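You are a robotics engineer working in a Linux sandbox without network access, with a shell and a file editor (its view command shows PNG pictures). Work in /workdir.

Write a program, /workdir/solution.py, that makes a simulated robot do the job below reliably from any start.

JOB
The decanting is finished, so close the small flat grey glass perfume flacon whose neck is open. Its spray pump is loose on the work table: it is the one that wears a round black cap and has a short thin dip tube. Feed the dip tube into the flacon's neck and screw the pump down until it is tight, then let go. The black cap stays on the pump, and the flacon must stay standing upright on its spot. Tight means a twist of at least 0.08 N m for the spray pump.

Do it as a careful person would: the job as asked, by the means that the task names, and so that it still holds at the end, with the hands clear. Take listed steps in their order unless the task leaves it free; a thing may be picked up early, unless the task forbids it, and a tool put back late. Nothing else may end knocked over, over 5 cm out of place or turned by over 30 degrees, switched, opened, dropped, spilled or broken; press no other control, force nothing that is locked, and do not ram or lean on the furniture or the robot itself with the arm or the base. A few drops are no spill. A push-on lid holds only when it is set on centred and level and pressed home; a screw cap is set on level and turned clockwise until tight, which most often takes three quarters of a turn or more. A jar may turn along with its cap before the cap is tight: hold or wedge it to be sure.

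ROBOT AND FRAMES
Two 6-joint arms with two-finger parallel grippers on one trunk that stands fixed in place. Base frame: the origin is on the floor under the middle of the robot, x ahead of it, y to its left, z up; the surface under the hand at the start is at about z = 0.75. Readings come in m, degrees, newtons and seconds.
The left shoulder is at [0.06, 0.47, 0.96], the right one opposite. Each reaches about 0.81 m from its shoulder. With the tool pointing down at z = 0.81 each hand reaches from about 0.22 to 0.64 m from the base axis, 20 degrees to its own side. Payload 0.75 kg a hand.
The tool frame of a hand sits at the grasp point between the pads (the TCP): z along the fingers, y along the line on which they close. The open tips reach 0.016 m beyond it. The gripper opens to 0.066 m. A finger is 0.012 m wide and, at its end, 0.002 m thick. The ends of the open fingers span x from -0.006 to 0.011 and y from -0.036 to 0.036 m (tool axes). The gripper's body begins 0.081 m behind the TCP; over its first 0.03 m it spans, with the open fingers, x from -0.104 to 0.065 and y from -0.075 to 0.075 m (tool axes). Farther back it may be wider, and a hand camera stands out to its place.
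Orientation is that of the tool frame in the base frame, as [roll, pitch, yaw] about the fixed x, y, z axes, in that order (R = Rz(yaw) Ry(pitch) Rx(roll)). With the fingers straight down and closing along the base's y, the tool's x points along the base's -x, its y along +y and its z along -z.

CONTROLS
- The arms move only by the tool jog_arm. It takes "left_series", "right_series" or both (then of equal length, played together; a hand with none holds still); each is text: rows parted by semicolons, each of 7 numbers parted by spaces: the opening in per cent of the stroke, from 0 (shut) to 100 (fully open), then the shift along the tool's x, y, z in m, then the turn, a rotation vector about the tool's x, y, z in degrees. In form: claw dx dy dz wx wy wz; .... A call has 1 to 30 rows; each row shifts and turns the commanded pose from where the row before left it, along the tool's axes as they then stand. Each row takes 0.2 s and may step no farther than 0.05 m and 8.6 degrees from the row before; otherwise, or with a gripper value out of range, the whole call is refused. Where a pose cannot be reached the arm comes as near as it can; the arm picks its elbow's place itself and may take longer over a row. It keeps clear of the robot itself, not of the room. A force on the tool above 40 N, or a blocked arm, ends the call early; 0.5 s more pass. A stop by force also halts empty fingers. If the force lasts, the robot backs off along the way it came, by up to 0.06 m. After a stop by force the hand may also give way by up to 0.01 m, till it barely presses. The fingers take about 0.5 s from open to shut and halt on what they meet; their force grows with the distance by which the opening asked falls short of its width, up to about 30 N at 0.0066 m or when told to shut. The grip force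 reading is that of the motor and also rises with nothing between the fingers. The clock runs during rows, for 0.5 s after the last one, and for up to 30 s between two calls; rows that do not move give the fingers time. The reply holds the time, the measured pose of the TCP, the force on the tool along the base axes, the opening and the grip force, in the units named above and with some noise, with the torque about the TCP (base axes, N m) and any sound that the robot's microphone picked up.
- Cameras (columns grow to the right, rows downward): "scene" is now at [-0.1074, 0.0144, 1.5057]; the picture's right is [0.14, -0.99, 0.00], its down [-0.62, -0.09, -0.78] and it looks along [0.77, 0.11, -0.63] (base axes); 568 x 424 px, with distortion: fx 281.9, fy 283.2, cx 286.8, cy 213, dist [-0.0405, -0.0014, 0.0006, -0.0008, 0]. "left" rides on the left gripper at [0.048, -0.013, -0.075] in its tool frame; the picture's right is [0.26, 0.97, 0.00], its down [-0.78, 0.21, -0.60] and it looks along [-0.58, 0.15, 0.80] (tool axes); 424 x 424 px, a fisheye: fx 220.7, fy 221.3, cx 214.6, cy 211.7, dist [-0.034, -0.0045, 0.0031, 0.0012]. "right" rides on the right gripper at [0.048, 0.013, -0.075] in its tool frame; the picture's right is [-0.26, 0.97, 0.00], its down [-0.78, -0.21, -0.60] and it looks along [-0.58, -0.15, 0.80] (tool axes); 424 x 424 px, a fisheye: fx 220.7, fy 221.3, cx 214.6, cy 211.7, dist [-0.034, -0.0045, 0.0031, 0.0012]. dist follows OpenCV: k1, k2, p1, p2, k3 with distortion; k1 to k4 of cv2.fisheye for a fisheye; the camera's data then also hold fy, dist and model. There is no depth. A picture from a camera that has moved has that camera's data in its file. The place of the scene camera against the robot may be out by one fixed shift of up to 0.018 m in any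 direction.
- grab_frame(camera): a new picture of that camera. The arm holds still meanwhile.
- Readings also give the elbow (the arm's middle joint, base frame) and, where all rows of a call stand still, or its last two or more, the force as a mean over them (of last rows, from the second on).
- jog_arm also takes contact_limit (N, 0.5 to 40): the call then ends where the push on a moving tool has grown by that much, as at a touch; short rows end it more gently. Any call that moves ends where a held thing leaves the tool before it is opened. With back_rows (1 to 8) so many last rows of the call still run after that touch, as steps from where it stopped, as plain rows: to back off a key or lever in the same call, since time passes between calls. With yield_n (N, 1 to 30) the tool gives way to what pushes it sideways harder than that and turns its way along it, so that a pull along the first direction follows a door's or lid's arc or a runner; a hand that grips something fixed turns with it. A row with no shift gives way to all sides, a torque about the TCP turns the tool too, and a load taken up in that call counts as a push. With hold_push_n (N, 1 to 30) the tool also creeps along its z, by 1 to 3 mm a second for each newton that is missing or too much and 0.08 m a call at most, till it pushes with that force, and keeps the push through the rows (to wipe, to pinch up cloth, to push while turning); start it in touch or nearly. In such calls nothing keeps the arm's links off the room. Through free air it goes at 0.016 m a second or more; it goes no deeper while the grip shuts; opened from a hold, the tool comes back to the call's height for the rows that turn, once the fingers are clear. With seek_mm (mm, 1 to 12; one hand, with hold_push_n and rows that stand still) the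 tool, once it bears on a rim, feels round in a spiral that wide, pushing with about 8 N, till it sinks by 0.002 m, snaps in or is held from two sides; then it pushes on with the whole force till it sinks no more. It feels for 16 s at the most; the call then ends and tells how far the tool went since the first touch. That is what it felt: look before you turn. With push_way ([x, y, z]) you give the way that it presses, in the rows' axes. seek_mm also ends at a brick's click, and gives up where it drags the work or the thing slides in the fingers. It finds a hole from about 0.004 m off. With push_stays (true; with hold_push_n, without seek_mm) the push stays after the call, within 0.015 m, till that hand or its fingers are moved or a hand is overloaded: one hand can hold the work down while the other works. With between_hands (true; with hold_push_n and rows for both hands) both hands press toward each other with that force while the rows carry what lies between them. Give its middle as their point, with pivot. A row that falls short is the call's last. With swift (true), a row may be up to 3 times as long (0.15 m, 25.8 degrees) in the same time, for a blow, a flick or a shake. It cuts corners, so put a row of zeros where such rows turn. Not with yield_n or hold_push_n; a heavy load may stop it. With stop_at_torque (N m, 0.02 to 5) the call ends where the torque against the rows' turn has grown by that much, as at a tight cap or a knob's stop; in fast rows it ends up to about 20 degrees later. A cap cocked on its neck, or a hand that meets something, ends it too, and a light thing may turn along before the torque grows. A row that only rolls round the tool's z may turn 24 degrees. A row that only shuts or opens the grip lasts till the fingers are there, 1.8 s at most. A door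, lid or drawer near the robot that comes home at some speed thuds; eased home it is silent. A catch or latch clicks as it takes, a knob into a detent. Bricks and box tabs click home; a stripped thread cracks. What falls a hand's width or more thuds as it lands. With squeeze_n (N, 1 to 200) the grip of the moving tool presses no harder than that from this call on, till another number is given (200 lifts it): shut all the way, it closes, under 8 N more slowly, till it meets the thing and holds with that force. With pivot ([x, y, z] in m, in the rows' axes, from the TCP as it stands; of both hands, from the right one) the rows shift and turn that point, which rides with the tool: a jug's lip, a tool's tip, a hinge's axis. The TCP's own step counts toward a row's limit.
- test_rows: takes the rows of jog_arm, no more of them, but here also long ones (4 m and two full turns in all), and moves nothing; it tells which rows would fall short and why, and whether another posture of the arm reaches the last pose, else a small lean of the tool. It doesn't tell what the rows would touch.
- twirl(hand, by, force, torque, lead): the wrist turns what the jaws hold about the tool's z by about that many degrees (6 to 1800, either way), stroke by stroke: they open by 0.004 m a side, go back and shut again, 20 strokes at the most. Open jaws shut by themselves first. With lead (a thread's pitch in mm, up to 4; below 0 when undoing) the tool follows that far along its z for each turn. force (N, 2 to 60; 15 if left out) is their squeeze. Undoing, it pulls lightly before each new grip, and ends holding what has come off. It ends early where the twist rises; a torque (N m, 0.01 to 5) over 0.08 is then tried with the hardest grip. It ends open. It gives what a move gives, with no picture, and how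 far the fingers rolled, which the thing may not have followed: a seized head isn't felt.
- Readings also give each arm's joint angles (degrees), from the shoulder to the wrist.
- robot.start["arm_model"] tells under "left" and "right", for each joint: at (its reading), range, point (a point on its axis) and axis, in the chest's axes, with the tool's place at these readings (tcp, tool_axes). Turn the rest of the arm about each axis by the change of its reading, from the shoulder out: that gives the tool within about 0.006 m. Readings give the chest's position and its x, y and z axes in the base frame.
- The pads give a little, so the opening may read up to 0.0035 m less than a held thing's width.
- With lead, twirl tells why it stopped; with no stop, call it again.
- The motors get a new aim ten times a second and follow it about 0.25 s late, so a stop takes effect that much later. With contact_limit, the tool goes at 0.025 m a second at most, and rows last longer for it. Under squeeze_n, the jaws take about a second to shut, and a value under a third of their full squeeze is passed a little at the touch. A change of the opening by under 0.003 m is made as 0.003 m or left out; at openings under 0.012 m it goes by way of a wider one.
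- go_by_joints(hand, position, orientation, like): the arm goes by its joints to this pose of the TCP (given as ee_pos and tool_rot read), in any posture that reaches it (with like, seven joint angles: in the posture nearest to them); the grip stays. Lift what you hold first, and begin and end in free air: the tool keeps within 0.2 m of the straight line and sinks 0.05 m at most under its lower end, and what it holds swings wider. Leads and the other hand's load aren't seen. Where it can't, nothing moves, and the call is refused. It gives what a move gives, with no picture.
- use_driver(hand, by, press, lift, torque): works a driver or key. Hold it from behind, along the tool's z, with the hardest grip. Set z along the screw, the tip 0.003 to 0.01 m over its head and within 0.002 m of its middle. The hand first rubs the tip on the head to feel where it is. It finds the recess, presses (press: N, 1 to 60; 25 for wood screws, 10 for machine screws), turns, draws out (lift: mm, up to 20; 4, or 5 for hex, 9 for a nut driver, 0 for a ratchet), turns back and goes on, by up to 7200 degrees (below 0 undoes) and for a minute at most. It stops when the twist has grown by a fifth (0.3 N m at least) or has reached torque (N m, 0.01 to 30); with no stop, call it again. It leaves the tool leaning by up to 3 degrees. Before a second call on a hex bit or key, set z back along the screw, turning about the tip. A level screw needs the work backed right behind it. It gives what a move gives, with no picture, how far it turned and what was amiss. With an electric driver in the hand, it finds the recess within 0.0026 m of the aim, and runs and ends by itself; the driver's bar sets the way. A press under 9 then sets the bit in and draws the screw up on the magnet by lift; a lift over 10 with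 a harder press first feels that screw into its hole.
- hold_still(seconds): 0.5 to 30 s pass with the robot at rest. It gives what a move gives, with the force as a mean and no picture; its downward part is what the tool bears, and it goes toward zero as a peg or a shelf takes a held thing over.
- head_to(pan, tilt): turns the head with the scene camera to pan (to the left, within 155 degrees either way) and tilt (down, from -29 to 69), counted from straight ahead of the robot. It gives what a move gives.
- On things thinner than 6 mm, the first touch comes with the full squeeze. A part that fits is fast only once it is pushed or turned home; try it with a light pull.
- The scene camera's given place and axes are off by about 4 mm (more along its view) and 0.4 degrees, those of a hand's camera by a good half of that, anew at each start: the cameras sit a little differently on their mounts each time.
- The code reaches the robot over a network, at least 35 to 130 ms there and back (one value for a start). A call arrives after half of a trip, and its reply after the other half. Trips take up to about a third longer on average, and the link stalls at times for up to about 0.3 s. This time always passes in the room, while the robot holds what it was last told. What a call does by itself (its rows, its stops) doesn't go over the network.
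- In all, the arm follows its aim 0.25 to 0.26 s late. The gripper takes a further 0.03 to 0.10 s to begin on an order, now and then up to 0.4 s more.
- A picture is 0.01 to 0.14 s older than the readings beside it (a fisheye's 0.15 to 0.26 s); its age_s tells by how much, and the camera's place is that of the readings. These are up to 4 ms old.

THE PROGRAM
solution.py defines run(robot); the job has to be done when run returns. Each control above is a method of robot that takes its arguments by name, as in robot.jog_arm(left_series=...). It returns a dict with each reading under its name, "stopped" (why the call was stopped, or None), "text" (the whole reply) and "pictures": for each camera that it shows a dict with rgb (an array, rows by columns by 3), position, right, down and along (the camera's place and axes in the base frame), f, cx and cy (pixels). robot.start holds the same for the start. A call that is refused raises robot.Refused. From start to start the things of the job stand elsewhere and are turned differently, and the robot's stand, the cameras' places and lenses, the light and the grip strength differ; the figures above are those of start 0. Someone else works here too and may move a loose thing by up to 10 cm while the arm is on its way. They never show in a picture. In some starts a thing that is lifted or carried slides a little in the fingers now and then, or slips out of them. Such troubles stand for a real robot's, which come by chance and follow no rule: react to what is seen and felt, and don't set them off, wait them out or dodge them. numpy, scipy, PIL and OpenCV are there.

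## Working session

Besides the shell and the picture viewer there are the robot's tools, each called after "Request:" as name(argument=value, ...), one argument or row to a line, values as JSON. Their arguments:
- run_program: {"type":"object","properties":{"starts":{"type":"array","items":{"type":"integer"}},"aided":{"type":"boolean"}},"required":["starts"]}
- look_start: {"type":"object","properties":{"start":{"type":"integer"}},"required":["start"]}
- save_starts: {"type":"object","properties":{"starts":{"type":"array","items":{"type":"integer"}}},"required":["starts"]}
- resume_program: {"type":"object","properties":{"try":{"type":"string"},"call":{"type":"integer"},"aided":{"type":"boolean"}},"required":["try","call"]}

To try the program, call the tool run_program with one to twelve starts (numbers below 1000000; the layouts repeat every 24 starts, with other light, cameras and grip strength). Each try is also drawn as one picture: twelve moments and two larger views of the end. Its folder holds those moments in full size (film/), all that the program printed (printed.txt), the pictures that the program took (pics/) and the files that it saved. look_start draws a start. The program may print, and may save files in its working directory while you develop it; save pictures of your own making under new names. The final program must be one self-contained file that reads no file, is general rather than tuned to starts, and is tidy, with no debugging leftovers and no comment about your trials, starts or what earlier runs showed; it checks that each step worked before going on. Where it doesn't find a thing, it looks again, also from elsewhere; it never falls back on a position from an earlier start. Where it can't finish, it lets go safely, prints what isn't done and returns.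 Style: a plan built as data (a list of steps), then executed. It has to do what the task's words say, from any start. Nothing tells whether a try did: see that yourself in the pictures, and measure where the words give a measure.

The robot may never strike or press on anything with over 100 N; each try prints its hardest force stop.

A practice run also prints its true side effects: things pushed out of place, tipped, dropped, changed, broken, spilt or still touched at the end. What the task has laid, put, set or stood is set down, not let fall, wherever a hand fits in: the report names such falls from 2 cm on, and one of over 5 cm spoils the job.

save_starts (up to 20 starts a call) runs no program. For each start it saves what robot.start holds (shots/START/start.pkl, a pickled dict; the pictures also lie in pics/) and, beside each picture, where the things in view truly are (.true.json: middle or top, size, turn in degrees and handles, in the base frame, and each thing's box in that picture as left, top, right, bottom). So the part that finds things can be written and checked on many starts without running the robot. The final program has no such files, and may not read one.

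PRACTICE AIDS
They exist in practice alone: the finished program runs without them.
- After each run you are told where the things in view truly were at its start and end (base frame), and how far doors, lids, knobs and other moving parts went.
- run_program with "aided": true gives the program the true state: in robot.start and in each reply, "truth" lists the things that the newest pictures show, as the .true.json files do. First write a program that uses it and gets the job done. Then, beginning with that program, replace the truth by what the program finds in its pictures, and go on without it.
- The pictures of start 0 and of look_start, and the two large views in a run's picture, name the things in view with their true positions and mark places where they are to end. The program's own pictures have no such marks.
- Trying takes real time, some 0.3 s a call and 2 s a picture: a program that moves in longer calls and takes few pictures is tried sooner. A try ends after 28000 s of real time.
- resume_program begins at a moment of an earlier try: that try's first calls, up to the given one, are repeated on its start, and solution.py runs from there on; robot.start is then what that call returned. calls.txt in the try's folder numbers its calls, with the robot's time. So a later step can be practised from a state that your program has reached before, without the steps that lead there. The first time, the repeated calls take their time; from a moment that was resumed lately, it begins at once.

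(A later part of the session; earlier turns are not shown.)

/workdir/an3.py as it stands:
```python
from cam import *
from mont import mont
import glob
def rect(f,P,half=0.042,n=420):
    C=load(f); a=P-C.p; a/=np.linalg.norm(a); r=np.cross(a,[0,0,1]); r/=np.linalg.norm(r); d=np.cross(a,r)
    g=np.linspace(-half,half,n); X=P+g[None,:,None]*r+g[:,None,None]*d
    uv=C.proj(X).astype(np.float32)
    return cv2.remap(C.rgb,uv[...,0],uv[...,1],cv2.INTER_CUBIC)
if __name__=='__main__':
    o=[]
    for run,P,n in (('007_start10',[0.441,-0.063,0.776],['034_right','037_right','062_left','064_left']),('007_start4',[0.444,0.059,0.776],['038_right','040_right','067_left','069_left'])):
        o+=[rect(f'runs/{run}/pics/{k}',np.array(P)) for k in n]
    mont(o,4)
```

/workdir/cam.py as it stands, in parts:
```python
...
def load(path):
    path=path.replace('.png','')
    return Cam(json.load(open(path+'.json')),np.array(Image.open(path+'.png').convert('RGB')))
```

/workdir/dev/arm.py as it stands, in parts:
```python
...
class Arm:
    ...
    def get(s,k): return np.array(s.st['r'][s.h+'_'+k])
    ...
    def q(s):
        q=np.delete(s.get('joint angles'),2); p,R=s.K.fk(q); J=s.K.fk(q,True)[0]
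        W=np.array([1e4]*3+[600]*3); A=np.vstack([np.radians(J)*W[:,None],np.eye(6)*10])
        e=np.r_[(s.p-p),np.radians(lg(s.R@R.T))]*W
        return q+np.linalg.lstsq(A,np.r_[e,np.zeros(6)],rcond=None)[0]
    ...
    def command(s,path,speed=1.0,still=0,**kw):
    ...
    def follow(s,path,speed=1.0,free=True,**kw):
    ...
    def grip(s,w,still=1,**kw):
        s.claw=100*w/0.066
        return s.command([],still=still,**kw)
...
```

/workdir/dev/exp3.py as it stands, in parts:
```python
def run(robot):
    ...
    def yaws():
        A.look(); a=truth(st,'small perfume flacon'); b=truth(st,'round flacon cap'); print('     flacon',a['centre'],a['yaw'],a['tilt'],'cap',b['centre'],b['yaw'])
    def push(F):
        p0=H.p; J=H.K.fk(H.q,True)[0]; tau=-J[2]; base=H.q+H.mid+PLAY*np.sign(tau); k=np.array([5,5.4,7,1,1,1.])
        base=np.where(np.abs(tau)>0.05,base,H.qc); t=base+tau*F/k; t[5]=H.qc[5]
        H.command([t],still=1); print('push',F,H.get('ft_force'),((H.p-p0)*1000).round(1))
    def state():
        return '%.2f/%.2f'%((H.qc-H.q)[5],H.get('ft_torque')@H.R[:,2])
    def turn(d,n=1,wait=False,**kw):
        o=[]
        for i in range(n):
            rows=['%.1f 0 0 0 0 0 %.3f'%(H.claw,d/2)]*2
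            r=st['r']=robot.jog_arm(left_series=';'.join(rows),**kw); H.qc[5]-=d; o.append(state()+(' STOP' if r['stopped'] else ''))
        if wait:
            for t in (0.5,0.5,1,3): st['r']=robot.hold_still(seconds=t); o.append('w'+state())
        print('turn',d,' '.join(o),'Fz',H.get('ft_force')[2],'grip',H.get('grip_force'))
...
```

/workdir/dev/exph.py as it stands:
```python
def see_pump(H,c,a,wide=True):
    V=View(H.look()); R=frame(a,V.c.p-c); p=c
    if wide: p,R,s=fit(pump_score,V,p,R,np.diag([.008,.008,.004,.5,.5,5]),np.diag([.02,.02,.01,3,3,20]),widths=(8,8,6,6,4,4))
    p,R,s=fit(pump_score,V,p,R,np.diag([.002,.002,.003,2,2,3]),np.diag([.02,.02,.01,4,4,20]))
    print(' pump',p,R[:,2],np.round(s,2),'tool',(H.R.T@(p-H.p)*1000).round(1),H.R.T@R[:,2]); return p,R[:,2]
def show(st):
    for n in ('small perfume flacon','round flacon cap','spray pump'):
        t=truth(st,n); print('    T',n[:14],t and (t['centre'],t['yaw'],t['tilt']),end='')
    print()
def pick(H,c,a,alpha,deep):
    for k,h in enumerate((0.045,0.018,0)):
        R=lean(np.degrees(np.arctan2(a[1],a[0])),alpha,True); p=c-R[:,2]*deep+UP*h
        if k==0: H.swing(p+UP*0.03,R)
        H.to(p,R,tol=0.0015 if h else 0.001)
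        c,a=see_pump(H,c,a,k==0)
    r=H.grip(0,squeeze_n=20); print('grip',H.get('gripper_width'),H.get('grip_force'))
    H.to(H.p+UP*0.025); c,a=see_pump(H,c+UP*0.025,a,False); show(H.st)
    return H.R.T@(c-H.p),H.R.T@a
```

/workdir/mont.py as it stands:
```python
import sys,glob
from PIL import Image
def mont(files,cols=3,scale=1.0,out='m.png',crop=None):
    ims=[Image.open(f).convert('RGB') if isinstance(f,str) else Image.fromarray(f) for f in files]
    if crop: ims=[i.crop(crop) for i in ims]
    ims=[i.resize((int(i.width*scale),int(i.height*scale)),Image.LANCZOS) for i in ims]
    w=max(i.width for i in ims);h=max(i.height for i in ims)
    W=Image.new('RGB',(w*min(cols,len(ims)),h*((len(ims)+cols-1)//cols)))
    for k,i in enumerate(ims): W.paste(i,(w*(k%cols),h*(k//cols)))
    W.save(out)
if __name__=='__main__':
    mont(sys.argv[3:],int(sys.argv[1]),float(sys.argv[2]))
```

Request:
resume_program(
  try="runs/012_start22",
  call=185,
  aided=true,
)

```text
start 22: the program ran to its end; ended at 305 s after 91 calls; force stops 0; side effects: none; picture: runs/015_start22/film.png
truly, at the start (base frame, m): small perfume flacon middle [0.34, 0.069, 0.776], turned 49.0 degrees; round flacon cap middle [0.474, 0.02, 0.76], turned -114.0 degrees; toner cap middle [0.601, -0.264, 0.918], turned 178.0 degrees; test tube middle [0.603, 0.167, 0.832], turned 90.0 degrees; flacon cap middle [0.583, -0.071, 0.764], turned 84.0 degrees; test tube middle [0.602, 0.142, 0.832], turned 90.0 degrees; flacon cap middle [0.579, -0.179, 0.764], turned 93.0 degrees; test tube middle [0.6, 0.117, 0.832], turned 90.0 degrees; test tube middle [0.596, 0.067, 0.832], turned 90.0 degrees; test tube middle [0.598, 0.092, 0.832], turned 90.0 degrees; toner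 bottle middle [0.601, -0.264, 0.835], turned 178.0 degrees; dropper cap middle [0.647, 0.0, 0.806], turned 125.0 degrees; sample cap middle [0.633, -0.239, 0.815], turned 90.0 degrees; large storage basket middle [0.476, 0.482, 0.83], turned 89.0 degrees; white wiping cloth middle [0.475, 0.42, 0.754], its own corners [[0.538, 0.364, 0.754], [0.52, 0.492, 0.754], [0.411, 0.477, 0.754], [0.429, 0.348, 0.755]], 100% lying open; black perfume flacon middle [0.636, -0.077, 0.764], turned 84.0 degrees
truly, at the end (base frame, m): small perfume flacon middle [0.314, 0.044, 0.776], turned -28.0 degrees; round flacon cap middle [0.314, 0.044, 0.809], turned -78.0 degrees; test tube middle [0.596, 0.067, 0.832], turned 90.0 degrees; test tube middle [0.598, 0.092, 0.832], turned 90.0 degrees; flacon cap middle [0.583, -0.071, 0.764], turned 84.0 degrees; test tube middle [0.6, 0.117, 0.832], turned 90.0 degrees; test tube middle [0.602, 0.142, 0.832], turned 90.0 degrees; test tube rack middle [0.613, 0.104, 0.786], turned 86.0 degrees; test tube middle [0.603, 0.167, 0.832], turned 90.0 degrees; flacon cap middle [0.579, -0.179, 0.764], turned 93.0 degrees; dropper cap middle [0.647, 0.0, 0.806], turned 125.0 degrees; dropper bottle middle [0.647, 0.0, 0.785], turned 125.0 degrees; black perfume flacon middle [0.636, -0.077, 0.764], turned 84.0 degrees; dropper cap middle [0.666, 0.035, 0.804], turned 120.0 degrees; dropper bottle middle [0.666, 0.035, 0.783], turned 120.0 degrees; green perfume flacon middle [0.631, -0.176, 0.764], turned 93.0 degrees
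  resync right None [  2.5888 -10.0804   7.1631   6.1114  -1.2481  -4.5965]
[  58.9954   39.0311   78.9291   -0.4793   62.3238 -154.5903]
turn 6 0.32/0.03 -0.03/-0.10 0.10/-0.08 0.50/-0.01 w0.65/0.05 w0.69/-0.00 w0.69/0.05 w0.70/-0.00 Fz -1.8 grip 0.5
turn -6 0.96/0.07 0.67/-0.01 0.89/-0.03 0.88/0.12 w0.80/0.09 w0.80/0.07 w0.81/0.11 w0.82/0.08 Fz -1.4 grip 0.0
     flacon [0.318, 0.035, 0.777] 8.0 1 cap [0.317, 0.035, 0.809] 44.0
push 14 [  6.9 -11.   15.3] [ 0.5  0.6 -0.7]
turn 6 0.18/-0.01 0.17/0.00 0.62/-0.02 0.28/-0.10 0.37/-0.03 Fz 15.8 grip 33.5
     flacon [0.318, 0.036, 0.776] 7.0 0 cap [0.318, 0.036, 0.809] 15.0
push 24 [ 1.1 -0.3 21.6] [ 0.   0.2 -0.2]
turn 6 0.28/-0.08 0.28/-0.07 0.32/-0.11 0.33/-0.14 0.01/-0.12 w0.06/-0.14 w0.10/-0.11 w0.10/-0.12 w0.08/-0.10 Fz 18.8 grip 32.9
     flacon [0.318, 0.036, 0.776] 6.0 0 cap [0.318, 0.036, 0.809] -14.0
push 33 [ 2.1 -5.9 21.4] [-0.4  0.5 -4.5]
turn 6 0.08/-0.05 0.28/-0.08 0.17/-0.07 0.20/-0.12 0.18/-0.05 Fz 22.7 grip 32.5
     flacon [0.317, 0.036, 0.776] 5.0 0 cap [0.317, 0.036, 0.809] -43.0
push 24 [-5.4 10.2 18.8] [-0.1  0.  -0.1]
turn 6 -0.60/-0.20 -0.61/-0.28 -0.79/-0.27 -0.62/-0.34 Fz 22.9 grip 4.8
     flacon [0.316, 0.035, 0.776] -3.0 0 cap [0.316, 0.035, 0.809] -52.0
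turn 6 -0.68/-0.26 -0.63/-0.23 -0.52/-0.14 -0.43/-0.19 Fz 17.7 grip 5.5
     flacon [0.314, 0.036, 0.776] -13.0 0 cap [0.314, 0.036, 0.809] -61.0
turn 6 -0.43/-0.19 -0.51/-0.23 -0.83/-0.30 -0.50/-0.28 Fz 18.9 grip 4.0
     flacon [0.312, 0.037, 0.776] -17.0 1 cap [0.312, 0.038, 0.809] -65.0
turn 6 -0.51/-0.27 -0.40/-0.25 -0.70/-0.23 -0.52/-0.23 Fz 24.1 grip 4.8
     flacon [0.312, 0.04, 0.776] -20.0 0 cap [0.312, 0.04, 0.809] -70.0
turn 6 -0.59/-0.23 -0.80/-0.29 -0.57/-0.36 -0.90/-0.34 Fz 25.0 grip 8.2
     flacon [0.313, 0.042, 0.776] -25.0 0 cap [0.313, 0.042, 0.809] -74.0
turn 6 0.02/-0.08 0.29/-0.08 0.41/0.01 Fz -2.5 grip 0.2
turn -6 1.16/0.11 1.01/0.06 0.99/0.11 Fz -1.1 grip 0.1
```

```bash
cd /workdir; cat runs/015_start22/printed.txt
```

```text
  resync right None [  2.5888 -10.0804   7.1631   6.1114  -1.2481  -4.5965]
[  58.9954   39.0311   78.9291   -0.4793   62.3238 -154.5903]
turn 6 0.32/0.03 -0.03/-0.10 0.10/-0.08 0.50/-0.01 w0.65/0.05 w0.69/-0.00 w0.69/0.05 w0.70/-0.00 Fz -1.8 grip 0.5
turn -6 0.96/0.07 0.67/-0.01 0.89/-0.03 0.88/0.12 w0.80/0.09 w0.80/0.07 w0.81/0.11 w0.82/0.08 Fz -1.4 grip 0.0
     flacon [0.318, 0.035, 0.777] 8.0 1 cap [0.317, 0.035, 0.809] 44.0
push 14 [  6.9 -11.   15.3] [ 0.5  0.6 -0.7]
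turn 6 0.18/-0.01 0.17/0.00 0.62/-0.02 0.28/-0.10 0.37/-0.03 Fz 15.8 grip 33.5
     flacon [0.318, 0.036, 0.776] 7.0 0 cap [0.318, 0.036, 0.809] 15.0
push 24 [ 1.1 -0.3 21.6] [ 0.   0.2 -0.2]
turn 6 0.28/-0.08 0.28/-0.07 0.32/-0.11 0.33/-0.14 0.01/-0.12 w0.06/-0.14 w0.10/-0.11 w0.10/-0.12 w0.08/-0.10 Fz 18.8 grip 32.9
     flacon [0.318, 0.036, 0.776] 6.0 0 cap [0.318, 0.036, 0.809] -14.0
push 33 [ 2.1 -5.9 21.4] [-0.4  0.5 -4.5]
turn 6 0.08/-0.05 0.28/-0.08 0.17/-0.07 0.20/-0.12 0.18/-0.05 Fz 22.7 grip 32.5
     flacon [0.317, 0.036, 0.776] 5.0 0 cap [0.317, 0.036, 0.809] -43.0
push 24 [-5.4 10.2 18.8] [-0.1  0.  -0.1]
turn 6 -0.60/-0.20 -0.61/-0.28 -0.79/-0.27 -0.62/-0.34 Fz 22.9 grip 4.8
     flacon [0.316, 0.035, 0.776] -3.0 0 cap [0.316, 0.035, 0.809] -52.0
turn 6 -0.68/-0.26 -0.63/-0.23 -0.52/-0.14 -0.43/-0.19 Fz 17.7 grip 5.5
     flacon [0.314, 0.036, 0.776] -13.0 0 cap [0.314, 0.036, 0.809] -61.0
turn 6 -0.43/-0.19 -0.51/-0.23 -0.83/-0.30 -0.50/-0.28 Fz 18.9 grip 4.0
     flacon [0.312, 0.037, 0.776] -17.0 1 cap [0.312, 0.038, 0.809] -65.0
turn 6 -0.51/-0.27 -0.40/-0.25 -0.70/-0.23 -0.52/-0.23 Fz 24.1 grip 4.8
     flacon [0.312, 0.04, 0.776] -20.0 0 cap [0.312, 0.04, 0.809] -70.0
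turn 6 -0.59/-0.23 -0.80/-0.29 -0.57/-0.36 -0.90/-0.34 Fz 25.0 grip 8.2
     flacon [0.313, 0.042, 0.776] -25.0 0 cap [0.313, 0.042, 0.809] -74.0
turn 6 0.02/-0.08 0.29/-0.08 0.41/0.01 Fz -2.5 grip 0.2
turn -6 1.16/0.11 1.01/0.06 0.99/0.11 Fz -1.1 grip 0.1
```

```bash
cd /workdir; python3 - <<'EOF'
s=open('dev/exp3.py').read()
i=s.index("    def turn(")
s=s[:i]+'''    def turn(d,n=1):
        o=[]
        for i in range(n):
            rows=['%.1f 0 0 0 0 0 %.3f'%(H.claw,d/2)]*2+['%.1f 0 0 0 0 0 0'%H.claw]*7
            r=st['r']=robot.jog_arm(left_series=';'.join(rows)); H.qc[5]-=d; o.append(state()+(' STOP' if r['stopped'] else ''))
        print('turn',d,' '.join(o),'Fz',H.get('ft_force')[2],'q6',H.q[5].round(1))
    def relax(): H.command([np.r_[(H.q+H.mid)[:5],H.qc[5]]])
    H.grip(0.034,still=2); q=H.q; q[5]=150; H.follow([q],still=1)
    turn(10,10); turn(-10,10)
    H.grip(0,squeeze_n=30); yaws()
    for F in (12,24,36):
        push(F); turn(10,5); yaws()
    turn(-0.3,4); turn(0.3,6); yaws()
'''
open('dev/exp3.py','w').write(s)
EOF
cat dev/base.py dev/kin.py dev/arm.py dev/vis.py dev/exph.py dev/exp3.py > solution.py
```

```text
(no output)
```

Request:
resume_program(
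  try="runs/012_start22",
  call=185,
  aided=true,
)

```text
start 22: the program ran to its end; ended at 309 s after 57 calls; force stops 0; side effects: flacon grey overcap is still touched; picture: runs/016_start22/film.png
truly, at the start (base frame, m): small perfume flacon middle [0.34, 0.069, 0.776], turned 49.0 degrees; round flacon cap middle [0.474, 0.02, 0.76], turned -114.0 degrees; toner cap middle [0.601, -0.264, 0.918], turned 178.0 degrees; test tube middle [0.603, 0.167, 0.832], turned 90.0 degrees; flacon cap middle [0.583, -0.071, 0.764], turned 84.0 degrees; test tube middle [0.602, 0.142, 0.832], turned 90.0 degrees; flacon cap middle [0.579, -0.179, 0.764], turned 93.0 degrees; test tube middle [0.6, 0.117, 0.832], turned 90.0 degrees; test tube middle [0.596, 0.067, 0.832], turned 90.0 degrees; test tube middle [0.598, 0.092, 0.832], turned 90.0 degrees; toner bottle middle [0.601, -0.264, 0.835], turned 178.0 degrees; dropper cap middle [0.647, 0.0, 0.806], turned 125.0 degrees; sample cap middle [0.633, -0.239, 0.815], turned 90.0 degrees; large storage basket middle [0.476, 0.482, 0.83], turned 89.0 degrees; white wiping cloth middle [0.475, 0.42, 0.754], its own corners [[0.538, 0.364, 0.754], [0.52, 0.492, 0.754], [0.411, 0.477, 0.754], [0.429, 0.348, 0.755]], 100% lying open; black perfume flacon middle [0.636, -0.077, 0.764], turned 84.0 degrees
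truly, at the end (base frame, m): small perfume flacon middle [0.32, 0.035, 0.776], turned 8.0 degrees; round flacon cap middle [0.319, 0.035, 0.809], turned -91.0 degrees; test tube middle [0.596, 0.067, 0.832], turned 90.0 degrees; test tube middle [0.598, 0.092, 0.832], turned 90.0 degrees; flacon cap middle [0.583, -0.071, 0.764], turned 84.0 degrees; test tube middle [0.6, 0.117, 0.832], turned 90.0 degrees; test tube middle [0.602, 0.142, 0.832], turned 90.0 degrees; test tube rack middle [0.613, 0.104, 0.786], turned 86.0 degrees; test tube middle [0.603, 0.167, 0.832], turned 90.0 degrees; flacon cap middle [0.579, -0.179, 0.764], turned 93.0 degrees; dropper cap middle [0.647, 0.0, 0.806], turned 125.0 degrees; dropper bottle middle [0.647, 0.0, 0.785], turned 125.0 degrees; dropper cap middle [0.666, 0.035, 0.804], turned 120.0 degrees; black perfume flacon middle [0.636, -0.077, 0.764], turned 84.0 degrees; dropper bottle middle [0.666, 0.035, 0.783], turned 120.0 degrees; green perfume flacon middle [0.631, -0.176, 0.764], turned 93.0 degrees
turn 10 0.16/-0.08 0.32/-0.12 0.17/-0.09 0.10/-0.11 0.41/-0.11 0.29/-0.13 0.16/-0.10 0.19/-0.09 0.76/-0.03 0.19/-0.11 Fz -1.0 q6 50.0
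turn -10 0.49/-0.01 1.31/0.09 1.08/0.03 1.08/0.14 0.88/0.07 1.00/0.10 1.09/0.10 1.10/0.07 1.11/0.09 1.42/0.06 Fz -0.7 q6 148.8
     flacon [0.318, 0.04, 0.776] 12.0 0 cap [0.318, 0.04, 0.809] 49.0
push 12 [ 3.9 -5.3 12.3] [0.1 0.3 0. ]
turn 10 0.06/-0.08 0.30/-0.15 0.47/-0.08 0.25/-0.16 0.35/-0.15 Fz 16.3 q6 99.9
     flacon [0.319, 0.039, 0.776] 10.0 0 cap [0.318, 0.039, 0.809] 0.0
push 24 [-3.8  5.6 18.6] [0.  0.3 0.1]
turn 10 0.47/-0.07 0.25/-0.06 0.38/-0.08 0.55/-0.05 0.49/-0.04 Fz 23.5 q6 49.7
     flacon [0.32, 0.037, 0.776] 9.0 0 cap [0.319, 0.037, 0.809] -49.0
push 36 [ 5.1 -7.6 32.6] [ 0.2  0.  -0.1]
turn 10 0.26/-0.08 0.30/-0.07 0.31/-0.12 0.18/-0.06 0.26/-0.03 Fz 25.3 q6 -0.1
     flacon [0.32, 0.036, 0.776] 8.0 0 cap [0.32, 0.036, 0.808] -91.0
turn -0.3 0.55/-0.01 0.79/0.06 0.98/0.10 0.98/0.11 Fz 22.4 q6 0.4
turn 0.3 0.59/0.08 0.43/0.00 0.20/0.01 0.49/-0.05 0.23/0.00 0.38/-0.03 Fz 23.3 q6 -0.8
     flacon [0.32, 0.035, 0.776] 8.0 0 cap [0.319, 0.035, 0.809] -91.0
```

```bash
cd /workdir; for r in 009 010 011 012; do echo == $r; cut -c1-210 runs/${r}_start22/printed.txt | grep -v "^   to\|^ pump" | head -70; done
```

```text
== 009
['chest position', 'chest axes', 'arm_model']
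    T small perfume  ([0.328, 0.043, 0.776], 41.0, 0)    T round flacon c ([0.325, 0.045, 0.815], 176.0, 13)    T spray pump None
, 1.188]
left joints allow a turn about the tool's z of: [80.0, -180.0]
chest position: [-0.0, 0.0001, 0.96]
chest axes: [[1.0, 0.0, 0.0], [0.0, 1.0, 0.0], [0.0, 0.0, 1.0]]
head pan, tilt: [6.1, 57.2]
  resync left stopped in row 2 (left hand): the force on the tool passed its limit at 40 N (the readings are from after the stop) (hand on the other arm); the commanded pose is now the measured one [-2.1407  7.
  resync left stopped in row 2 (left hand): the force on the tool passed its limit at 40 N (the readings are from after the stop) (hand on the other arm); the commanded pose is now the measured one [-1.3599  6.
  resync left None [-0.725   6.3613  2.6573 -3.6414  0.2676 -1.1971]
  resync left stopped in row 2 (left hand): the force on the tool passed its limit at 40 N (the readings are from after the stop) (hand on the other arm); the commanded pose is now the measured one [-0.5653  5.
  resync left None [-0.6861  6.3189  2.4331 -3.7883  0.2166 -1.486 ]
    T small perfume  ([0.328, 0.043, 0.776], 41.0, 0)    T round flacon c ([0.325, 0.045, 0.815], 176.0, 13)    T spray pump None
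t 86.1 [ 58.2931  35.7647  79.4632   1.6436  61.2421 -51.3992]
== 010
    T small perfume  ([0.328, 0.043, 0.776], 41.0, 0)    T round flacon c ([0.325, 0.045, 0.815], 176.0, 13)    T spray pump None
    T small perfume  ([0.328, 0.043, 0.776], 41.0, 0)    T round flacon c ([0.325, 0.046, 0.815], 176.0, 13)    T spray pump None
t 91.9 [ 57.75    38.0049  79.197    0.0196  63.0373 -82.7785]
    T small perfume  ([0.328, 0.044, 0.776], 41.0, 2)    T round flacon c ([0.327, 0.044, 0.811], 174.0, 2)    T spray pump None
0.0204 [-4.8  5.5  5. ]
[0.3261 0.0482 0.8227] [-3.7  4.6  4.9] [ 0.26  0.3  -0.03] [-0.0659  0.1488 -0.4476 -0.4369 -0.4012  0.3258]
[0.3266 0.0475 0.8225] [-0.3  0.5  7.3] [0.35 0.32 0.01] [-0.0564  0.319  -0.3808 -0.4449 -0.387   0.6062]
[0.3273 0.0469 0.8222] [-0.2  2.1  8.9] [0.36 0.37 0.02] [-0.0361  0.5321 -0.4159 -0.4111 -0.2267  0.5446]
    T small perfume  ([0.329, 0.042, 0.776], 41.0, 0)    T round flacon c ([0.329, 0.043, 0.811], 174.0, 1)    T spray pump None
0 [0.3274 0.0472 0.8211] [-8.2 12.3  6.1] [-0.26 -0.19  0.06] [-0.0793  0.4976 -0.5884 -0.2122  0.0343 -0.2215] 
1 [0.3278 0.0473 0.8208] [-3.9  6.1  8. ] [ 0.19 -0.04  0.  ] [-0.0302  0.4496 -0.5636 -0.2213  0.0647 -0.1456] 
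    T small perfume  ([0.33, 0.04, 0.776], 38.0, 0)    T round flacon c ([0.33, 0.04, 0.811], 134.0, 0)    T spray pump None
2 [0.3286 0.0477 0.8207] [-1.2  2.   6.6] [0.31 0.14 0.03] [ 0.0535  0.4223 -0.5341 -0.1703  0.055  -0.0148] 
3 [0.3288 0.0474 0.8205] [-8.3 13.   2.3] [-0.4  -0.19  0.07] [ 0.1165  0.3202 -0.385  -0.348  -0.0263 -0.2433] 
    T small perfume  ([0.33, 0.038, 0.776], 33.0, 0)    T round flacon c ([0.33, 0.038, 0.811], 94.0, 0)    T spray pump None
  resync left None [ 0.0155  0.3153 -0.4862  0.1334  0.2632 -8.0592]
4 [0.3295 0.0474 0.82  ] [0.3 2.8 6.2] [-0.17  0.05  0.11] [-0.1289 -0.7292 -0.7655 -0.2203 -0.036   0.1583] 
  resync left None [ -0.313   -0.7246  -0.7998   0.2753  -0.0066 -19.3997]
5 [0.3294 0.0474 0.8199] [ 2.9 -0.3  5.4] [-0.01  0.14  0.07] [-0.1289 -0.7292 -0.7655 -0.2203 -0.036   0.1583] 
    T small perfume  ([0.33, 0.037, 0.776], 32.0, 0)    T round flacon c ([0.33, 0.037, 0.81], 81.0, 1)    T spray pump None
  resync left None [ -0.3758  -0.7414  -0.7515   0.3964  -0.0468 -19.8622]
6 [0.3292 0.0472 0.8199] [0.5 4.3 6.4] [-0.18  0.07  0.05] [-0.1289 -0.7292 -0.7655 -0.2203 -0.036   0.1583] 
  resync left None [ -0.2075  -0.717   -0.77    -0.0686  -0.0462 -19.768 ]
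7 [0.329  0.0471 0.82  ] [-2.5  8.2  5. ] [-0.47 -0.13  0.09] [-0.1289 -0.7292 -0.7655 -0.2203 -0.036   0.1583] 
    T small perfume  ([0.33, 0.037, 0.776], 32.0, 0)    T round flacon c ([0.33, 0.036, 0.811], 80.0, 1)    T spray pump None
== 011
  resync right None [ 3.3762 -7.0996 10.5101  0.4004  4.7802  3.4485]
    T small perfume  ([0.338, 0.029, 0.776], 37.0, 3)    T round flacon c ([0.339, 0.028, 0.811], 78.0, 3)    T spray pump None
push 9 [ 1.4 -2.7 13.7] [ 0.0053 -0.0061 -0.0003] 0.0199 33.2
0 [ 5.  -7.3 15.5] [0.32 0.22 0.03] -0.3 [] None
1 [-0.7  2.2  9.8] [-0.13  0.06  0.06] -0.3 [] None
2 [ 1.  -1.5 12.4] [-0.02  0.19  0.01] -0.19 [] None
    T small perfume  ([0.34, 0.027, 0.776], 30.0, 1)    T round flacon c ([0.339, 0.027, 0.81], 16.0, 3)    T spray pump None
3 [-4.8 10.2 10.2] [-0.08  0.15  0.03] -0.1 [] None
4 [ 0.4  1.8 10. ] [0.33 0.25 0.07] -0.26 [] None
5 [ 1.5 -0.3 11. ] [0.4  0.19 0.03] -0.13 [] None
    T small perfume  ([0.339, 0.028, 0.777], 28.0, 4)    T round flacon c ([0.338, 0.03, 0.81], -46.0, 5)    T spray pump None
6 [ 4.9 -6.3 10.6] [ 0.36  0.17 -0.02] -0.11 [] None
7 [-6.2 10.2  7.1] [-0.34 -0.21 -0.02] -0.24 [] None
8 [ 1.3 -0.5  8.3] [-0.26 -0.1  -0.02] -0.05 [] None
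    T small perfume  ([0.339, 0.028, 0.777], 29.0, 4)    T round flacon c ([0.337, 0.03, 0.81], -106.0, 4)    T spray pump None
    T small perfume  ([0.339, 0.028, 0.776], 37.0, 3)    T round flacon c ([0.341, 0.026, 0.81], -106.0, 3)    T spray pump None
push 6 [-2.1  3.6 20.1] [ 0.0039 -0.0053 -0.0003] 0.0201 33.0
0 [-3.4  5.5 16.2] [-0.17 -0.17  0.06] -0.27 [] None
1 [-1.5  2.8 16.6] [-0.11  0.23  0.07] 0.13 [] None
2 [ 1.3 -1.6 16.9] [0.29 0.44 0.03] -0.15 [] None
    T small perfume  ([0.341, 0.026, 0.776], 32.0, 0)    T round flacon c ([0.341, 0.026, 0.809], -166.0, 2)    T spray pump None
3 [-2.3  2.4 16.7] [0.29 0.37 0.04] -0.35 [] None
4 [-3.2  5.2 16. ] [-0.15  0.2   0.08] -0.25 [] None
5 [-4.8  6.5 15.4] [-0.16 -0.01  0.09] -0.04 [] None
    T small perfume  ([0.342, 0.024, 0.776], 26.0, 2)    T round flacon c ([0.341, 0.026, 0.809], 136.0, 4)    T spray pump None
6 [-5.7  6.  14.4] [-0.08  0.01  0.09] -0.3 [] None
7 [-4.5  4.8 13. ] [-0.07 -0.05  0.07] -0.09 [] None
8 [-2.5  3.1 13.4] [-0.02  0.01  0.1 ] -0.25 [] None
    T small perfume  ([0.342, 0.023, 0.776], 25.0, 0)    T round flacon c ([0.342, 0.024, 0.809], 77.0, 1)    T spray pump None
    T small perfume  ([0.345, 0.017, 0.776], 28.0, 2)    T round flacon c ([0.346, 0.017, 0.809], 76.0, 2)    T spray pump None
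push 7 [-2.4  3.7 20.1] [ 0.0044 -0.0063 -0.0004] 0.0201 33.0
0 [-0.6 -2.3 19. ] [0.4  0.13 0.02] -0.05 [] None
1 [-1.9 -0.8 17.6] [-0.08  0.25  0.08] -0.55 [] None
2 [-7.6  9.4 17.7] [-0.25  0.02  0.03] -0.29 [] None
    T small perfume  ([0.348, 0.016, 0.776], 21.0, 0)    T round flacon c ([0.347, 0.016, 0.809], 18.0, 2)    T spray pump None
3 [-0.8 -3.1 18.1] [0.07 0.49 0.1 ] -0.31 [] None
4 [-5.5  6.  16.1] [-0.19  0.2   0.12] -0.36 [] None
5 [-2.3  2.  17.3] [0.37 0.33 0.16] -0.25 [] None
    T small perfume  ([0.349, 0.015, 0.776], 18.0, 1)    T round flacon c ([0.349, 0.016, 0.809], -42.0, 3)    T spray pump None
6 [-4.5  2.8 16.2] [0.23 0.07 0.12] -0.38 [] None
7 [-2.5  0.7 15.7] [0.4  0.04 0.08] -0.15 [] None
8 [-7.4  7.9 14.7] [ 0.23 -0.05  0.06] 0.2 [] None
    T small perfume  ([0.35, 0.013, 0.776], 16.0, 0)    T round flacon c ([0.35, 0.013, 0.809], -103.0, 1)    T spray pump None
== 012
  resync right None [ 3.2542 -7.0698 10.531   0.1118  4.8216  3.6733]
free [np.float64(0.06), np.float64(0.07), np.float64(0.0), np.float64(0.04)]
centre [ 0.329   0.0449 -0.0034  0.0043] [-0.0001  0.0021 -0.0019 -0.0023  0.0021  0.0002]
push 15 [-2.7  3.5 15.8] [-0.9  0.8 -1.4] [-0.8168  1.291   0.2095 -0.0661  0.0336  0.2281]
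    T small perfume  ([0.328, 0.033, 0.776], 33.0, 1)    T round flacon c ([0.329, 0.033, 0.811], 81.0, 1)    T spray pump None
[(0.01, 16.4, -0.09), (0.08, 16.0, -0.37), (0.01, 14.5, 0.04), (0.08, 14.0, -0.14), (0.14, 15.1, -0.37)]
    T small perfume  ([0.328, 0.033, 0.776], 32.0, 1)    T round flacon c ([0.328, 0.033, 0.81], -18.0, 1)    T spray pump None
[(0.07, 13.5, -0.35), (0.03, 12.6, -0.09), (0.08, 11.6, -0.32), (0.06, 10.9, -0.32), (-0.01, 15.9, -0.04)]
    T small perfume  ([0.325, 0.036, 0.776], 36.0, 0)    T round flacon c ([0.325, 0.037, 0.809], -119.0, 1)    T spray pump None
push 15 [ 3.2 -4.4 13.6] [-0.7  1.1 -0.7] [-0.5176  0.653   0.8032 -0.0143 -0.476   0.3978]
    T small perfume  ([0.324, 0.034, 0.776], 36.0, 0)    T round flacon c ([0.324, 0.034, 0.809], -118.0, 0)    T spray pump None
[(0.08, 16.1, -0.2), (0.11, 14.7, -0.41), (0.14, 13.7, -0.29), (0.11, 12.0, -0.49), (0.04, 11.6, -0.19)]
    T small perfume  ([0.321, 0.033, 0.776], 30.0, 1)    T round flacon c ([0.32, 0.033, 0.809], 147.0, 2)    T spray pump None
[(0.13, 10.8, -0.56), (0.17, 11.0, -0.7), (0.13, 10.7, -0.55), (0.04, 9.4, -0.57), (0.05, 11.1, -0.38)]
    T small perfume  ([0.313, 0.037, 0.776], 10.0, 0)    T round flacon c ([0.312, 0.037, 0.809], 47.0, 1)    T spray pump None
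reverse
[(-0.03, 9.7, 0.91), (-0.02, 14.3, 0.7), (-0.13, 12.6, 1.12)]
    T small perfume  ([0.313, 0.037, 0.776], 12.0, 0)    T round flacon c ([0.313, 0.037, 0.809], 76.0, 0)    T spray pump None
[(0.0, 13.5, -0.38), (0.03, 9.7, -0.21)]
    T small perfume  ([0.312, 0.038, 0.776], 11.0, 0)    T round flacon c ([0.312, 0.038, 0.809], 47.0, 0)    T spray pump None
no push
[(-0.12, 0.8, 1.04), (-0.09, 0.1, 0.65)]
    T small perfume  ([0.312, 0.036, 0.776], 29.0, 1)    T round flacon c ([0.312, 0.037, 0.809], 66.0, 1)    T spray pump None
[(0.09, 0.3, -0.42), (0.03, -0.2, -0.19)]
    T small perfume  ([0.312, 0.039, 0.776], 10.0, 0)    T round flacon c ([0.312, 0.039, 0.809], 47.0, 0)    T spray pump None
```

```bash
cd /workdir; python3 - <<'EOF'
import json,glob
seen={}
for f in sorted(glob.glob('shots/*/pics/*.true.json')):
    J=json.load(open(f))
    for t in J['things']:
        k=(t['name'],tuple(t.get('size',())))
        if k not in seen: seen[k]=(f,t)
for k,(f,t) in sorted(seen.items()): print(f[6:22],{a:b for a,b in t.items() if a not in('box','corners','own_corners')})
EOF
cat runs/016_start22/calls.txt | tail -5; sed -n 183,188p runs/012_start22/calls.txt | cut -c1-200
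```

```text
10/pics/000_left {'name': 'black perfume flacon', 'centre': [0.636, -0.077, 0.764], 'size': [0.065, 0.029, 0.094], 'yaw': 84.0, 'tilt': 90, 'foot_top_z': [0.75, 0.779]}
2/pics/000_left. {'name': 'dropper bottle', 'centre': [0.666, 0.034, 0.783], 'size': [0.026, 0.024, 0.066], 'yaw': 120.0, 'tilt': 0, 'foot_top_z': [0.75, 0.816]}
11/pics/000_left {'name': 'dropper bottle', 'centre': [0.647, -0.05, 0.785], 'size': [0.032, 0.03, 0.071], 'yaw': 125.0, 'tilt': 0, 'foot_top_z': [0.75, 0.821]}
12/pics/000_left {'name': 'dropper cap', 'centre': [0.666, 0.034, 0.804], 'size': [0.021, 0.021, 0.091], 'yaw': 120.0, 'tilt': 0, 'foot_top_z': [0.758, 0.849]}
0/pics/000_left. {'name': 'dropper cap', 'centre': [0.696, -0.051, 0.806], 'size': [0.021, 0.021, 0.096], 'yaw': 125.0, 'tilt': 0, 'foot_top_z': [0.758, 0.854]}
0/pics/000_left. {'name': 'flacon cap', 'centre': [0.633, -0.121, 0.764], 'size': [0.033, 0.023, 0.029], 'yaw': 84.0, 'tilt': 90, 'foot_top_z': [0.753, 0.776]}
0/pics/000_left. {'name': 'flacon cap', 'centre': [0.629, -0.229, 0.764], 'size': [0.038, 0.023, 0.029], 'yaw': 93.0, 'tilt': 90, 'foot_top_z': [0.753, 0.776]}
10/pics/000_left {'name': 'green perfume flacon', 'centre': [0.631, -0.176, 0.764], 'size': [0.058, 0.029, 0.09], 'yaw': 93.0, 'tilt': 90, 'foot_top_z': [0.75, 0.779]}
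0/pics/000_left. {'name': 'large storage basket', 'centre': [0.526, 0.432, 0.83], 'size': [0.31, 0.2, 0.16], 'yaw': 89.0, 'tilt': 0, 'foot_top_z': [0.75, 0.91]}
0/pics/000_left. {'name': 'round flacon cap', 'centre': [0.524, -0.03, 0.76], 'size': [0.022, 0.022, 0.028], 'yaw': -114.0, 'tilt': 90, 'foot_top_z': [0.747, 0.774]}
1/pics/000_left. {'name': 'sample cap', 'centre': [0.633, -0.239, 0.815], 'size': [0.013, 0.013, 0.02], 'yaw': 90.0, 'tilt': 0, 'foot_top_z': [0.805, 0.825]}
16/pics/000_left {'name': 'slim glass vial', 'centre': [0.63, 0.396, 0.819], 'size': [0.018, 0.018, 0.094], 'yaw': 88.0, 'tilt': 90, 'foot_top_z': [0.81, 0.828]}
0/pics/000_left. {'name': 'small perfume flacon', 'centre': [0.462, -0.038, 0.776], 'size': [0.054, 0.023, 0.052], 'yaw': -108.0, 'tilt': 0, 'foot_top_z': [0.75, 0.802]}
13/pics/000_left {'name': 'spray pump', 'centre': [0.451, 0.03, 0.76], 'size': [0.013, 0.013, 0.044], 'yaw': -114.0, 'tilt': 90, 'foot_top_z': [0.752, 0.769]}
12/pics/000_left {'name': 'square sample cap', 'centre': [0.631, 0.14, 0.842], 'size': [0.014, 0.014, 0.02], 'yaw': 86.0, 'tilt': 0, 'foot_top_z': [0.832, 0.852]}
0/pics/000_left. {'name': 'test tube', 'centre': [0.65, 0.067, 0.832], 'size': [0.015, 0.015, 0.15], 'yaw': 90.0, 'tilt': 0, 'foot_top_z': [0.757, 0.907]}
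0/pics/000_left. {'name': 'test tube rack', 'centre': [0.663, 0.054, 0.786], 'size': [0.169, 0.07, 0.072], 'yaw': 86.0, 'tilt': 0, 'foot_top_z': [0.75, 0.822]}
0/pics/000_left. {'name': 'toner bottle', 'centre': [0.651, -0.314, 0.835], 'size': [0.049, 0.049, 0.17], 'yaw': 178.0, 'tilt': 0, 'foot_top_z': [0.75, 0.92]}
0/pics/000_left. {'name': 'toner cap', 'centre': [0.651, -0.314, 0.918], 'size': [0.028, 0.028, 0.022], 'yaw': 178.0, 'tilt': 0, 'foot_top_z': [0.907, 0.929]}
0/pics/000_left. {'name': 'white wiping cloth', 'centre': [0.525, 0.37, 0.754], 'top_z': 0.755, 'lies_open': 1.0}
1/pics/000_left. {'name': 'white-capped sample tube', 'centre': [0.633, -0.239, 0.781], 'size': [0.012, 0.012, 0.063], 'yaw': 90.0, 'tilt': 0, 'foot_top_z': [0.75, 0.813]}
11/pics/000_left {'name': 'wide sample cap', 'centre': [0.658, -0.31, 0.813], 'size': [0.015, 0.015, 0.02], 'yaw': 90.0, 'tilt': 0, 'foot_top_z': [0.803, 0.823]}
16/pics/000_left {'name': 'wide sample cap', 'centre': [0.627, 0.14, 0.82], 'size': [0.016, 0.016, 0.02], 'yaw': 90.0, 'tilt': 0, 'foot_top_z': [0.81, 0.83]}
4/pics/000_left. {'name': 'yellow-capped sample tube', 'centre': [0.5, 0.57, 0.785], 'size': [0.012, 0.012, 0.062], 'yaw': 90.0, 'tilt': 0, 'foot_top_z': [0.754, 0.816]}
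238 302.1 s jog_arm
239 304.4 s jog_arm
240 306.8 s jog_arm
241 309.1 s jog_arm
242 309.2 s grab_frame
183 187.4 s grab_frame
184 188.3 s jog_arm
185 189.3 s jog_arm
186 189.3 s grab_frame
```

```bash
cd /workdir; python3 - <<'EOF'
from an3 import *
import glob
f=sorted(glob.glob('runs/008_start22/pics/*.png'))
def crop(f,c,h,s):
    im=np.array(Image.open(f).convert('RGB')); M=np.array([[s,0,-(c[0]-h)*s],[0,s,-(c[1]-h)*s]],float)
    x=cv2.warpAffine(im,M,(2*h*s,2*h*s),flags=cv2.INTER_CUBIC); return (255*(x/255.)**0.6).astype(np.uint8)
o=[crop('runs/008_start22/pics/018_left.png',(228,165),45,6),crop('runs/008_start22/pics/022_left.png',(228,165),45,6)]
for k,z in (('050',0.85),('057',0.85),('063',0.84),('070',0.83),('076',0.82),('080',0.82)):
    o.append((255*(rect(f'runs/008_start22/pics/{k}_right',np.array([0.337,0.06,z-0.02]),0.05,540)/255.)**0.7).astype(np.uint8))
mont(o,4,0.9)
EOF
```

```text
(no output)
```

View /workdir/m.png

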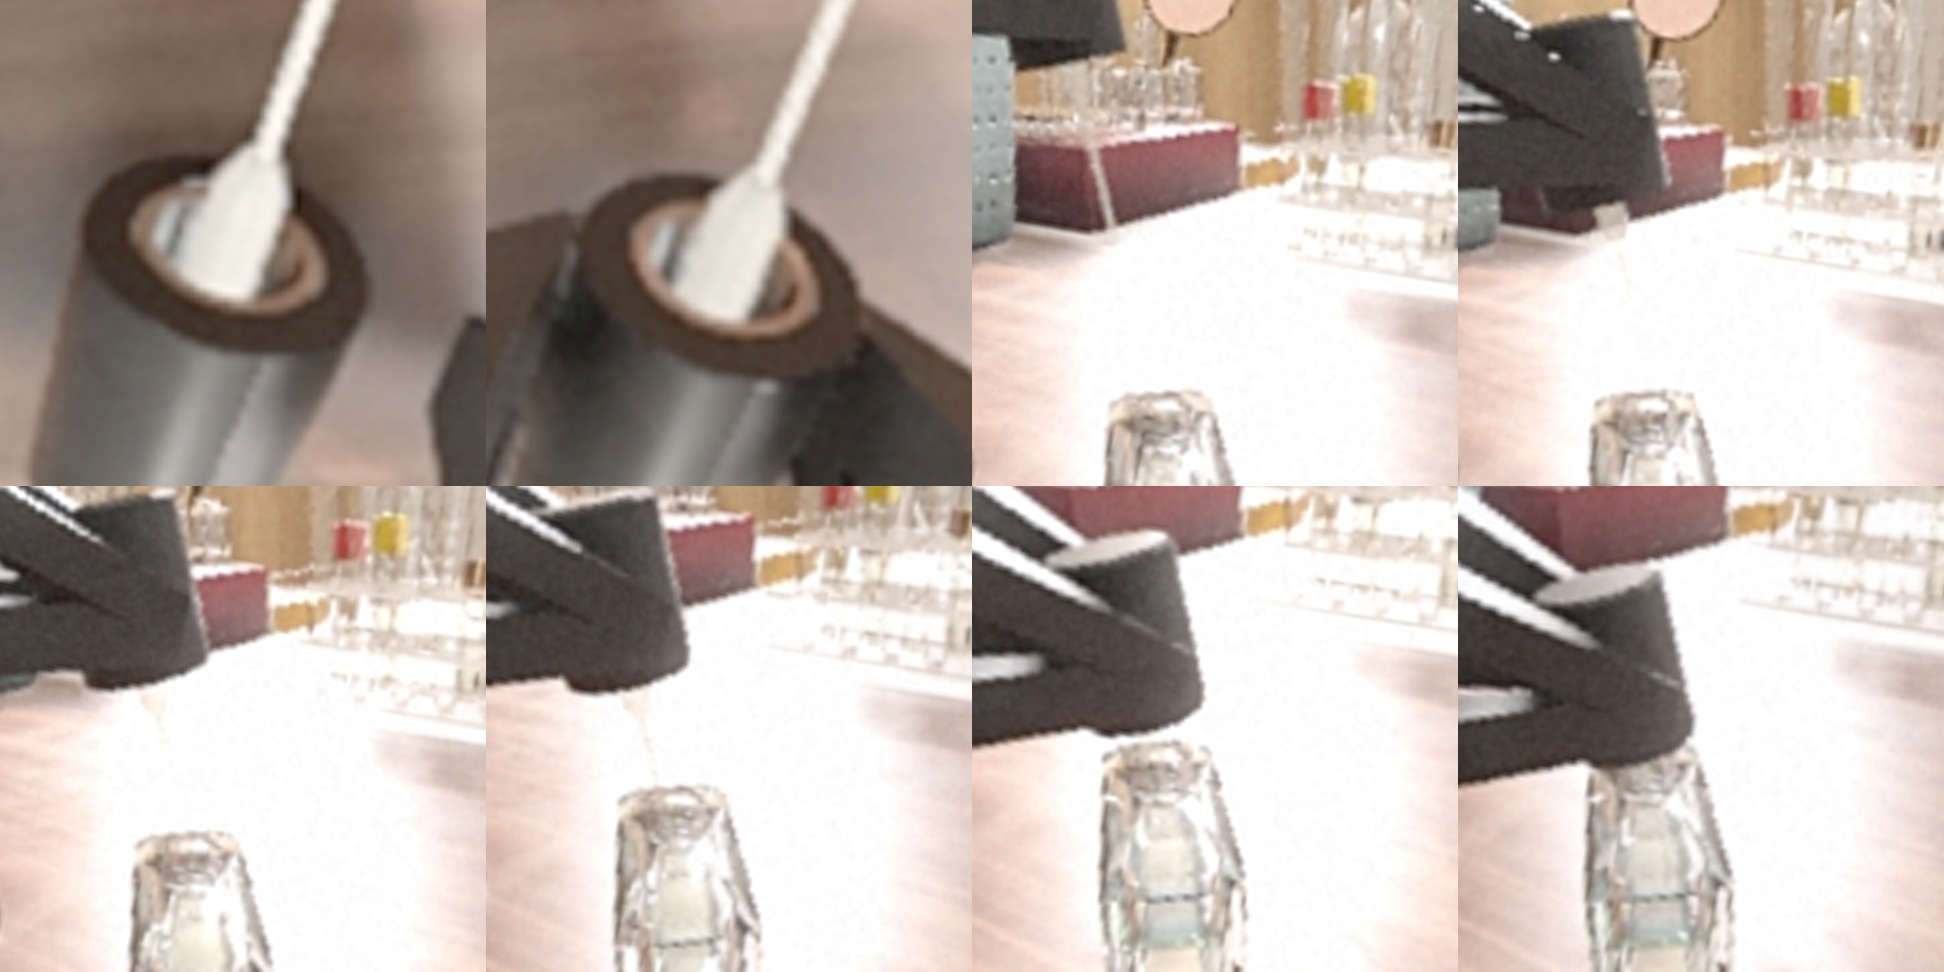

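```bash
cd /workdir; python3 - <<'EOF'
s=open('dev/exp3.py').read()
i=s.index("    def turn(")
s=s[:i]+'''    def turn(d,rate,T):
        rows=['%.1f 0 0 0 0 0 %.3f'%(H.claw,rate)]*int(d/rate); q0=H.q
        r=st['r']=robot.jog_arm(left_series=';'.join(rows),stop_at_torque=T); q=H.q
        if r['stopped']: H.qc=q; H.side[:]=0
        else: H.qc[5]-=rate*int(d/rate)
        print('  turn rate',rate,'T',T,'went',(q0-q)[5].round(1),state(),'Fz',H.get('ft_force')[2],(r['stopped'] or '')[:18],r.get('sound',''))
    def relax(): H.command([np.r_[(H.q+H.mid)[:5],H.qc[5]]])
    def back():
        q=H.qc.copy(); q[5]=150; H.command([q],still=1)
    H.grip(0.034,still=2); q0=H.qc.copy()
    for rate in (24,):
        for T in (0.02,0.04,0.07): back(); turn(144,rate,T)
    for rate,d,T in ((24,144,0.12),(24,144,0.08),(24,144,0.05),(5,120,0.05),(5,120,0.025)):
        back(); H.grip(0,squeeze_n=200); push(24); turn(d,rate,T); yaws(); H.command([np.r_[q0[:5],H.qc[5]]]); H.grip(0.034,still=2)
'''
open('dev/exp3.py','w').write(s)
EOF
cat dev/base.py dev/kin.py dev/arm.py dev/vis.py dev/exph.py dev/exp3.py > solution.py
```

```text
(no output)
```

Request:
resume_program(
  try="runs/012_start22",
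  call=185,
  aided=true,
)

```text
start 22: the program ran to its end; ended at 256 s after 43 calls; force stops 0; side effects: none; picture: runs/017_start22/film.png
truly, at the start (base frame, m): small perfume flacon middle [0.34, 0.069, 0.776], turned 49.0 degrees; round flacon cap middle [0.474, 0.02, 0.76], turned -114.0 degrees; toner cap middle [0.601, -0.264, 0.918], turned 178.0 degrees; test tube middle [0.603, 0.167, 0.832], turned 90.0 degrees; flacon cap middle [0.583, -0.071, 0.764], turned 84.0 degrees; test tube middle [0.602, 0.142, 0.832], turned 90.0 degrees; flacon cap middle [0.579, -0.179, 0.764], turned 93.0 degrees; test tube middle [0.6, 0.117, 0.832], turned 90.0 degrees; test tube middle [0.596, 0.067, 0.832], turned 90.0 degrees; test tube middle [0.598, 0.092, 0.832], turned 90.0 degrees; toner bottle middle [0.601, -0.264, 0.835], turned 178.0 degrees; dropper cap middle [0.647, 0.0, 0.806], turned 125.0 degrees; sample cap middle [0.633, -0.239, 0.815], turned 90.0 degrees; large storage basket middle [0.476, 0.482, 0.83], turned 89.0 degrees; white wiping cloth middle [0.475, 0.42, 0.754], its own corners [[0.538, 0.364, 0.754], [0.52, 0.492, 0.754], [0.411, 0.477, 0.754], [0.429, 0.348, 0.755]], 100% lying open; black perfume flacon middle [0.636, -0.077, 0.764], turned 84.0 degrees
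truly, at the end (base frame, m): small perfume flacon middle [0.315, 0.039, 0.776], turned -44.0 degrees; round flacon cap middle [0.315, 0.039, 0.809], turned -104.0 degrees; test tube middle [0.596, 0.067, 0.832], turned 90.0 degrees; test tube middle [0.598, 0.092, 0.832], turned 90.0 degrees; flacon cap middle [0.583, -0.071, 0.764], turned 84.0 degrees; test tube middle [0.6, 0.117, 0.832], turned 90.0 degrees; test tube middle [0.602, 0.142, 0.832], turned 90.0 degrees; test tube rack middle [0.613, 0.104, 0.786], turned 86.0 degrees; test tube middle [0.603, 0.167, 0.832], turned 90.0 degrees; flacon cap middle [0.579, -0.179, 0.764], turned 93.0 degrees; dropper cap middle [0.647, 0.0, 0.806], turned 125.0 degrees; dropper bottle middle [0.647, 0.0, 0.785], turned 125.0 degrees; dropper cap middle [0.666, 0.035, 0.804], turned 120.0 degrees; black perfume flacon middle [0.636, -0.077, 0.764], turned 84.0 degrees; dropper bottle middle [0.666, 0.035, 0.783], turned 120.0 degrees; green perfume flacon middle [0.631, -0.176, 0.764], turned 93.0 degrees
  turn rate 24 T 0.02 went 142.9 -0.34/0.02 Fz -2.7  
  turn rate 24 T 0.04 went 143.2 -0.06/-0.07 Fz -0.2  
  turn rate 24 T 0.07 went 143.2 -0.34/-0.02 Fz -0.1  
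push 24 [  7.7 -10.5  19.9] [ 0.   0.6 -0.9]
  turn rate 24 T 0.12 went 70.7 0.00/0.12 Fz 3.3 stopped in row 4 ( 
     flacon [0.321, 0.038, 0.776] 2.0 0 cap [0.321, 0.038, 0.809] -9.0
push 24 [ 5.1 -8.5 21.2] [ 0.8  1.  -2.1]
  turn rate 24 T 0.08 went 65.4 0.00/0.08 Fz 1.1 stopped in row 4 ( 
     flacon [0.315, 0.039, 0.776] -27.0 0 cap [0.315, 0.039, 0.809] -58.0
push 24 [ 5.9 -6.8 20.8] [ 1.5  1.7 -2.6]
  turn rate 24 T 0.05 went 49.9 0.00/0.08 Fz 2.4 stopped in row 3 ( 
     flacon [0.312, 0.036, 0.776] -45.0 0 cap [0.311, 0.036, 0.809] -93.0
push 24 [ 4.3 -6.2 26.5] [ 0.   0.3 -1.4]
  turn rate 5 T 0.05 went 6.1 0.00/0.14 Fz 2.8 stopped in row 3 ( 
     flacon [0.315, 0.037, 0.776] -44.0 0 cap [0.314, 0.037, 0.809] -98.0
push 24 [ 1.3 -2.1 24.2] [ 0.1  0.4 -0.5]
  turn rate 5 T 0.025 went 4.7 0.00/0.13 Fz 3.9 stopped in row 3 ( 
     flacon [0.315, 0.038, 0.776] -44.0 0 cap [0.314, 0.038, 0.809] -104.0
```

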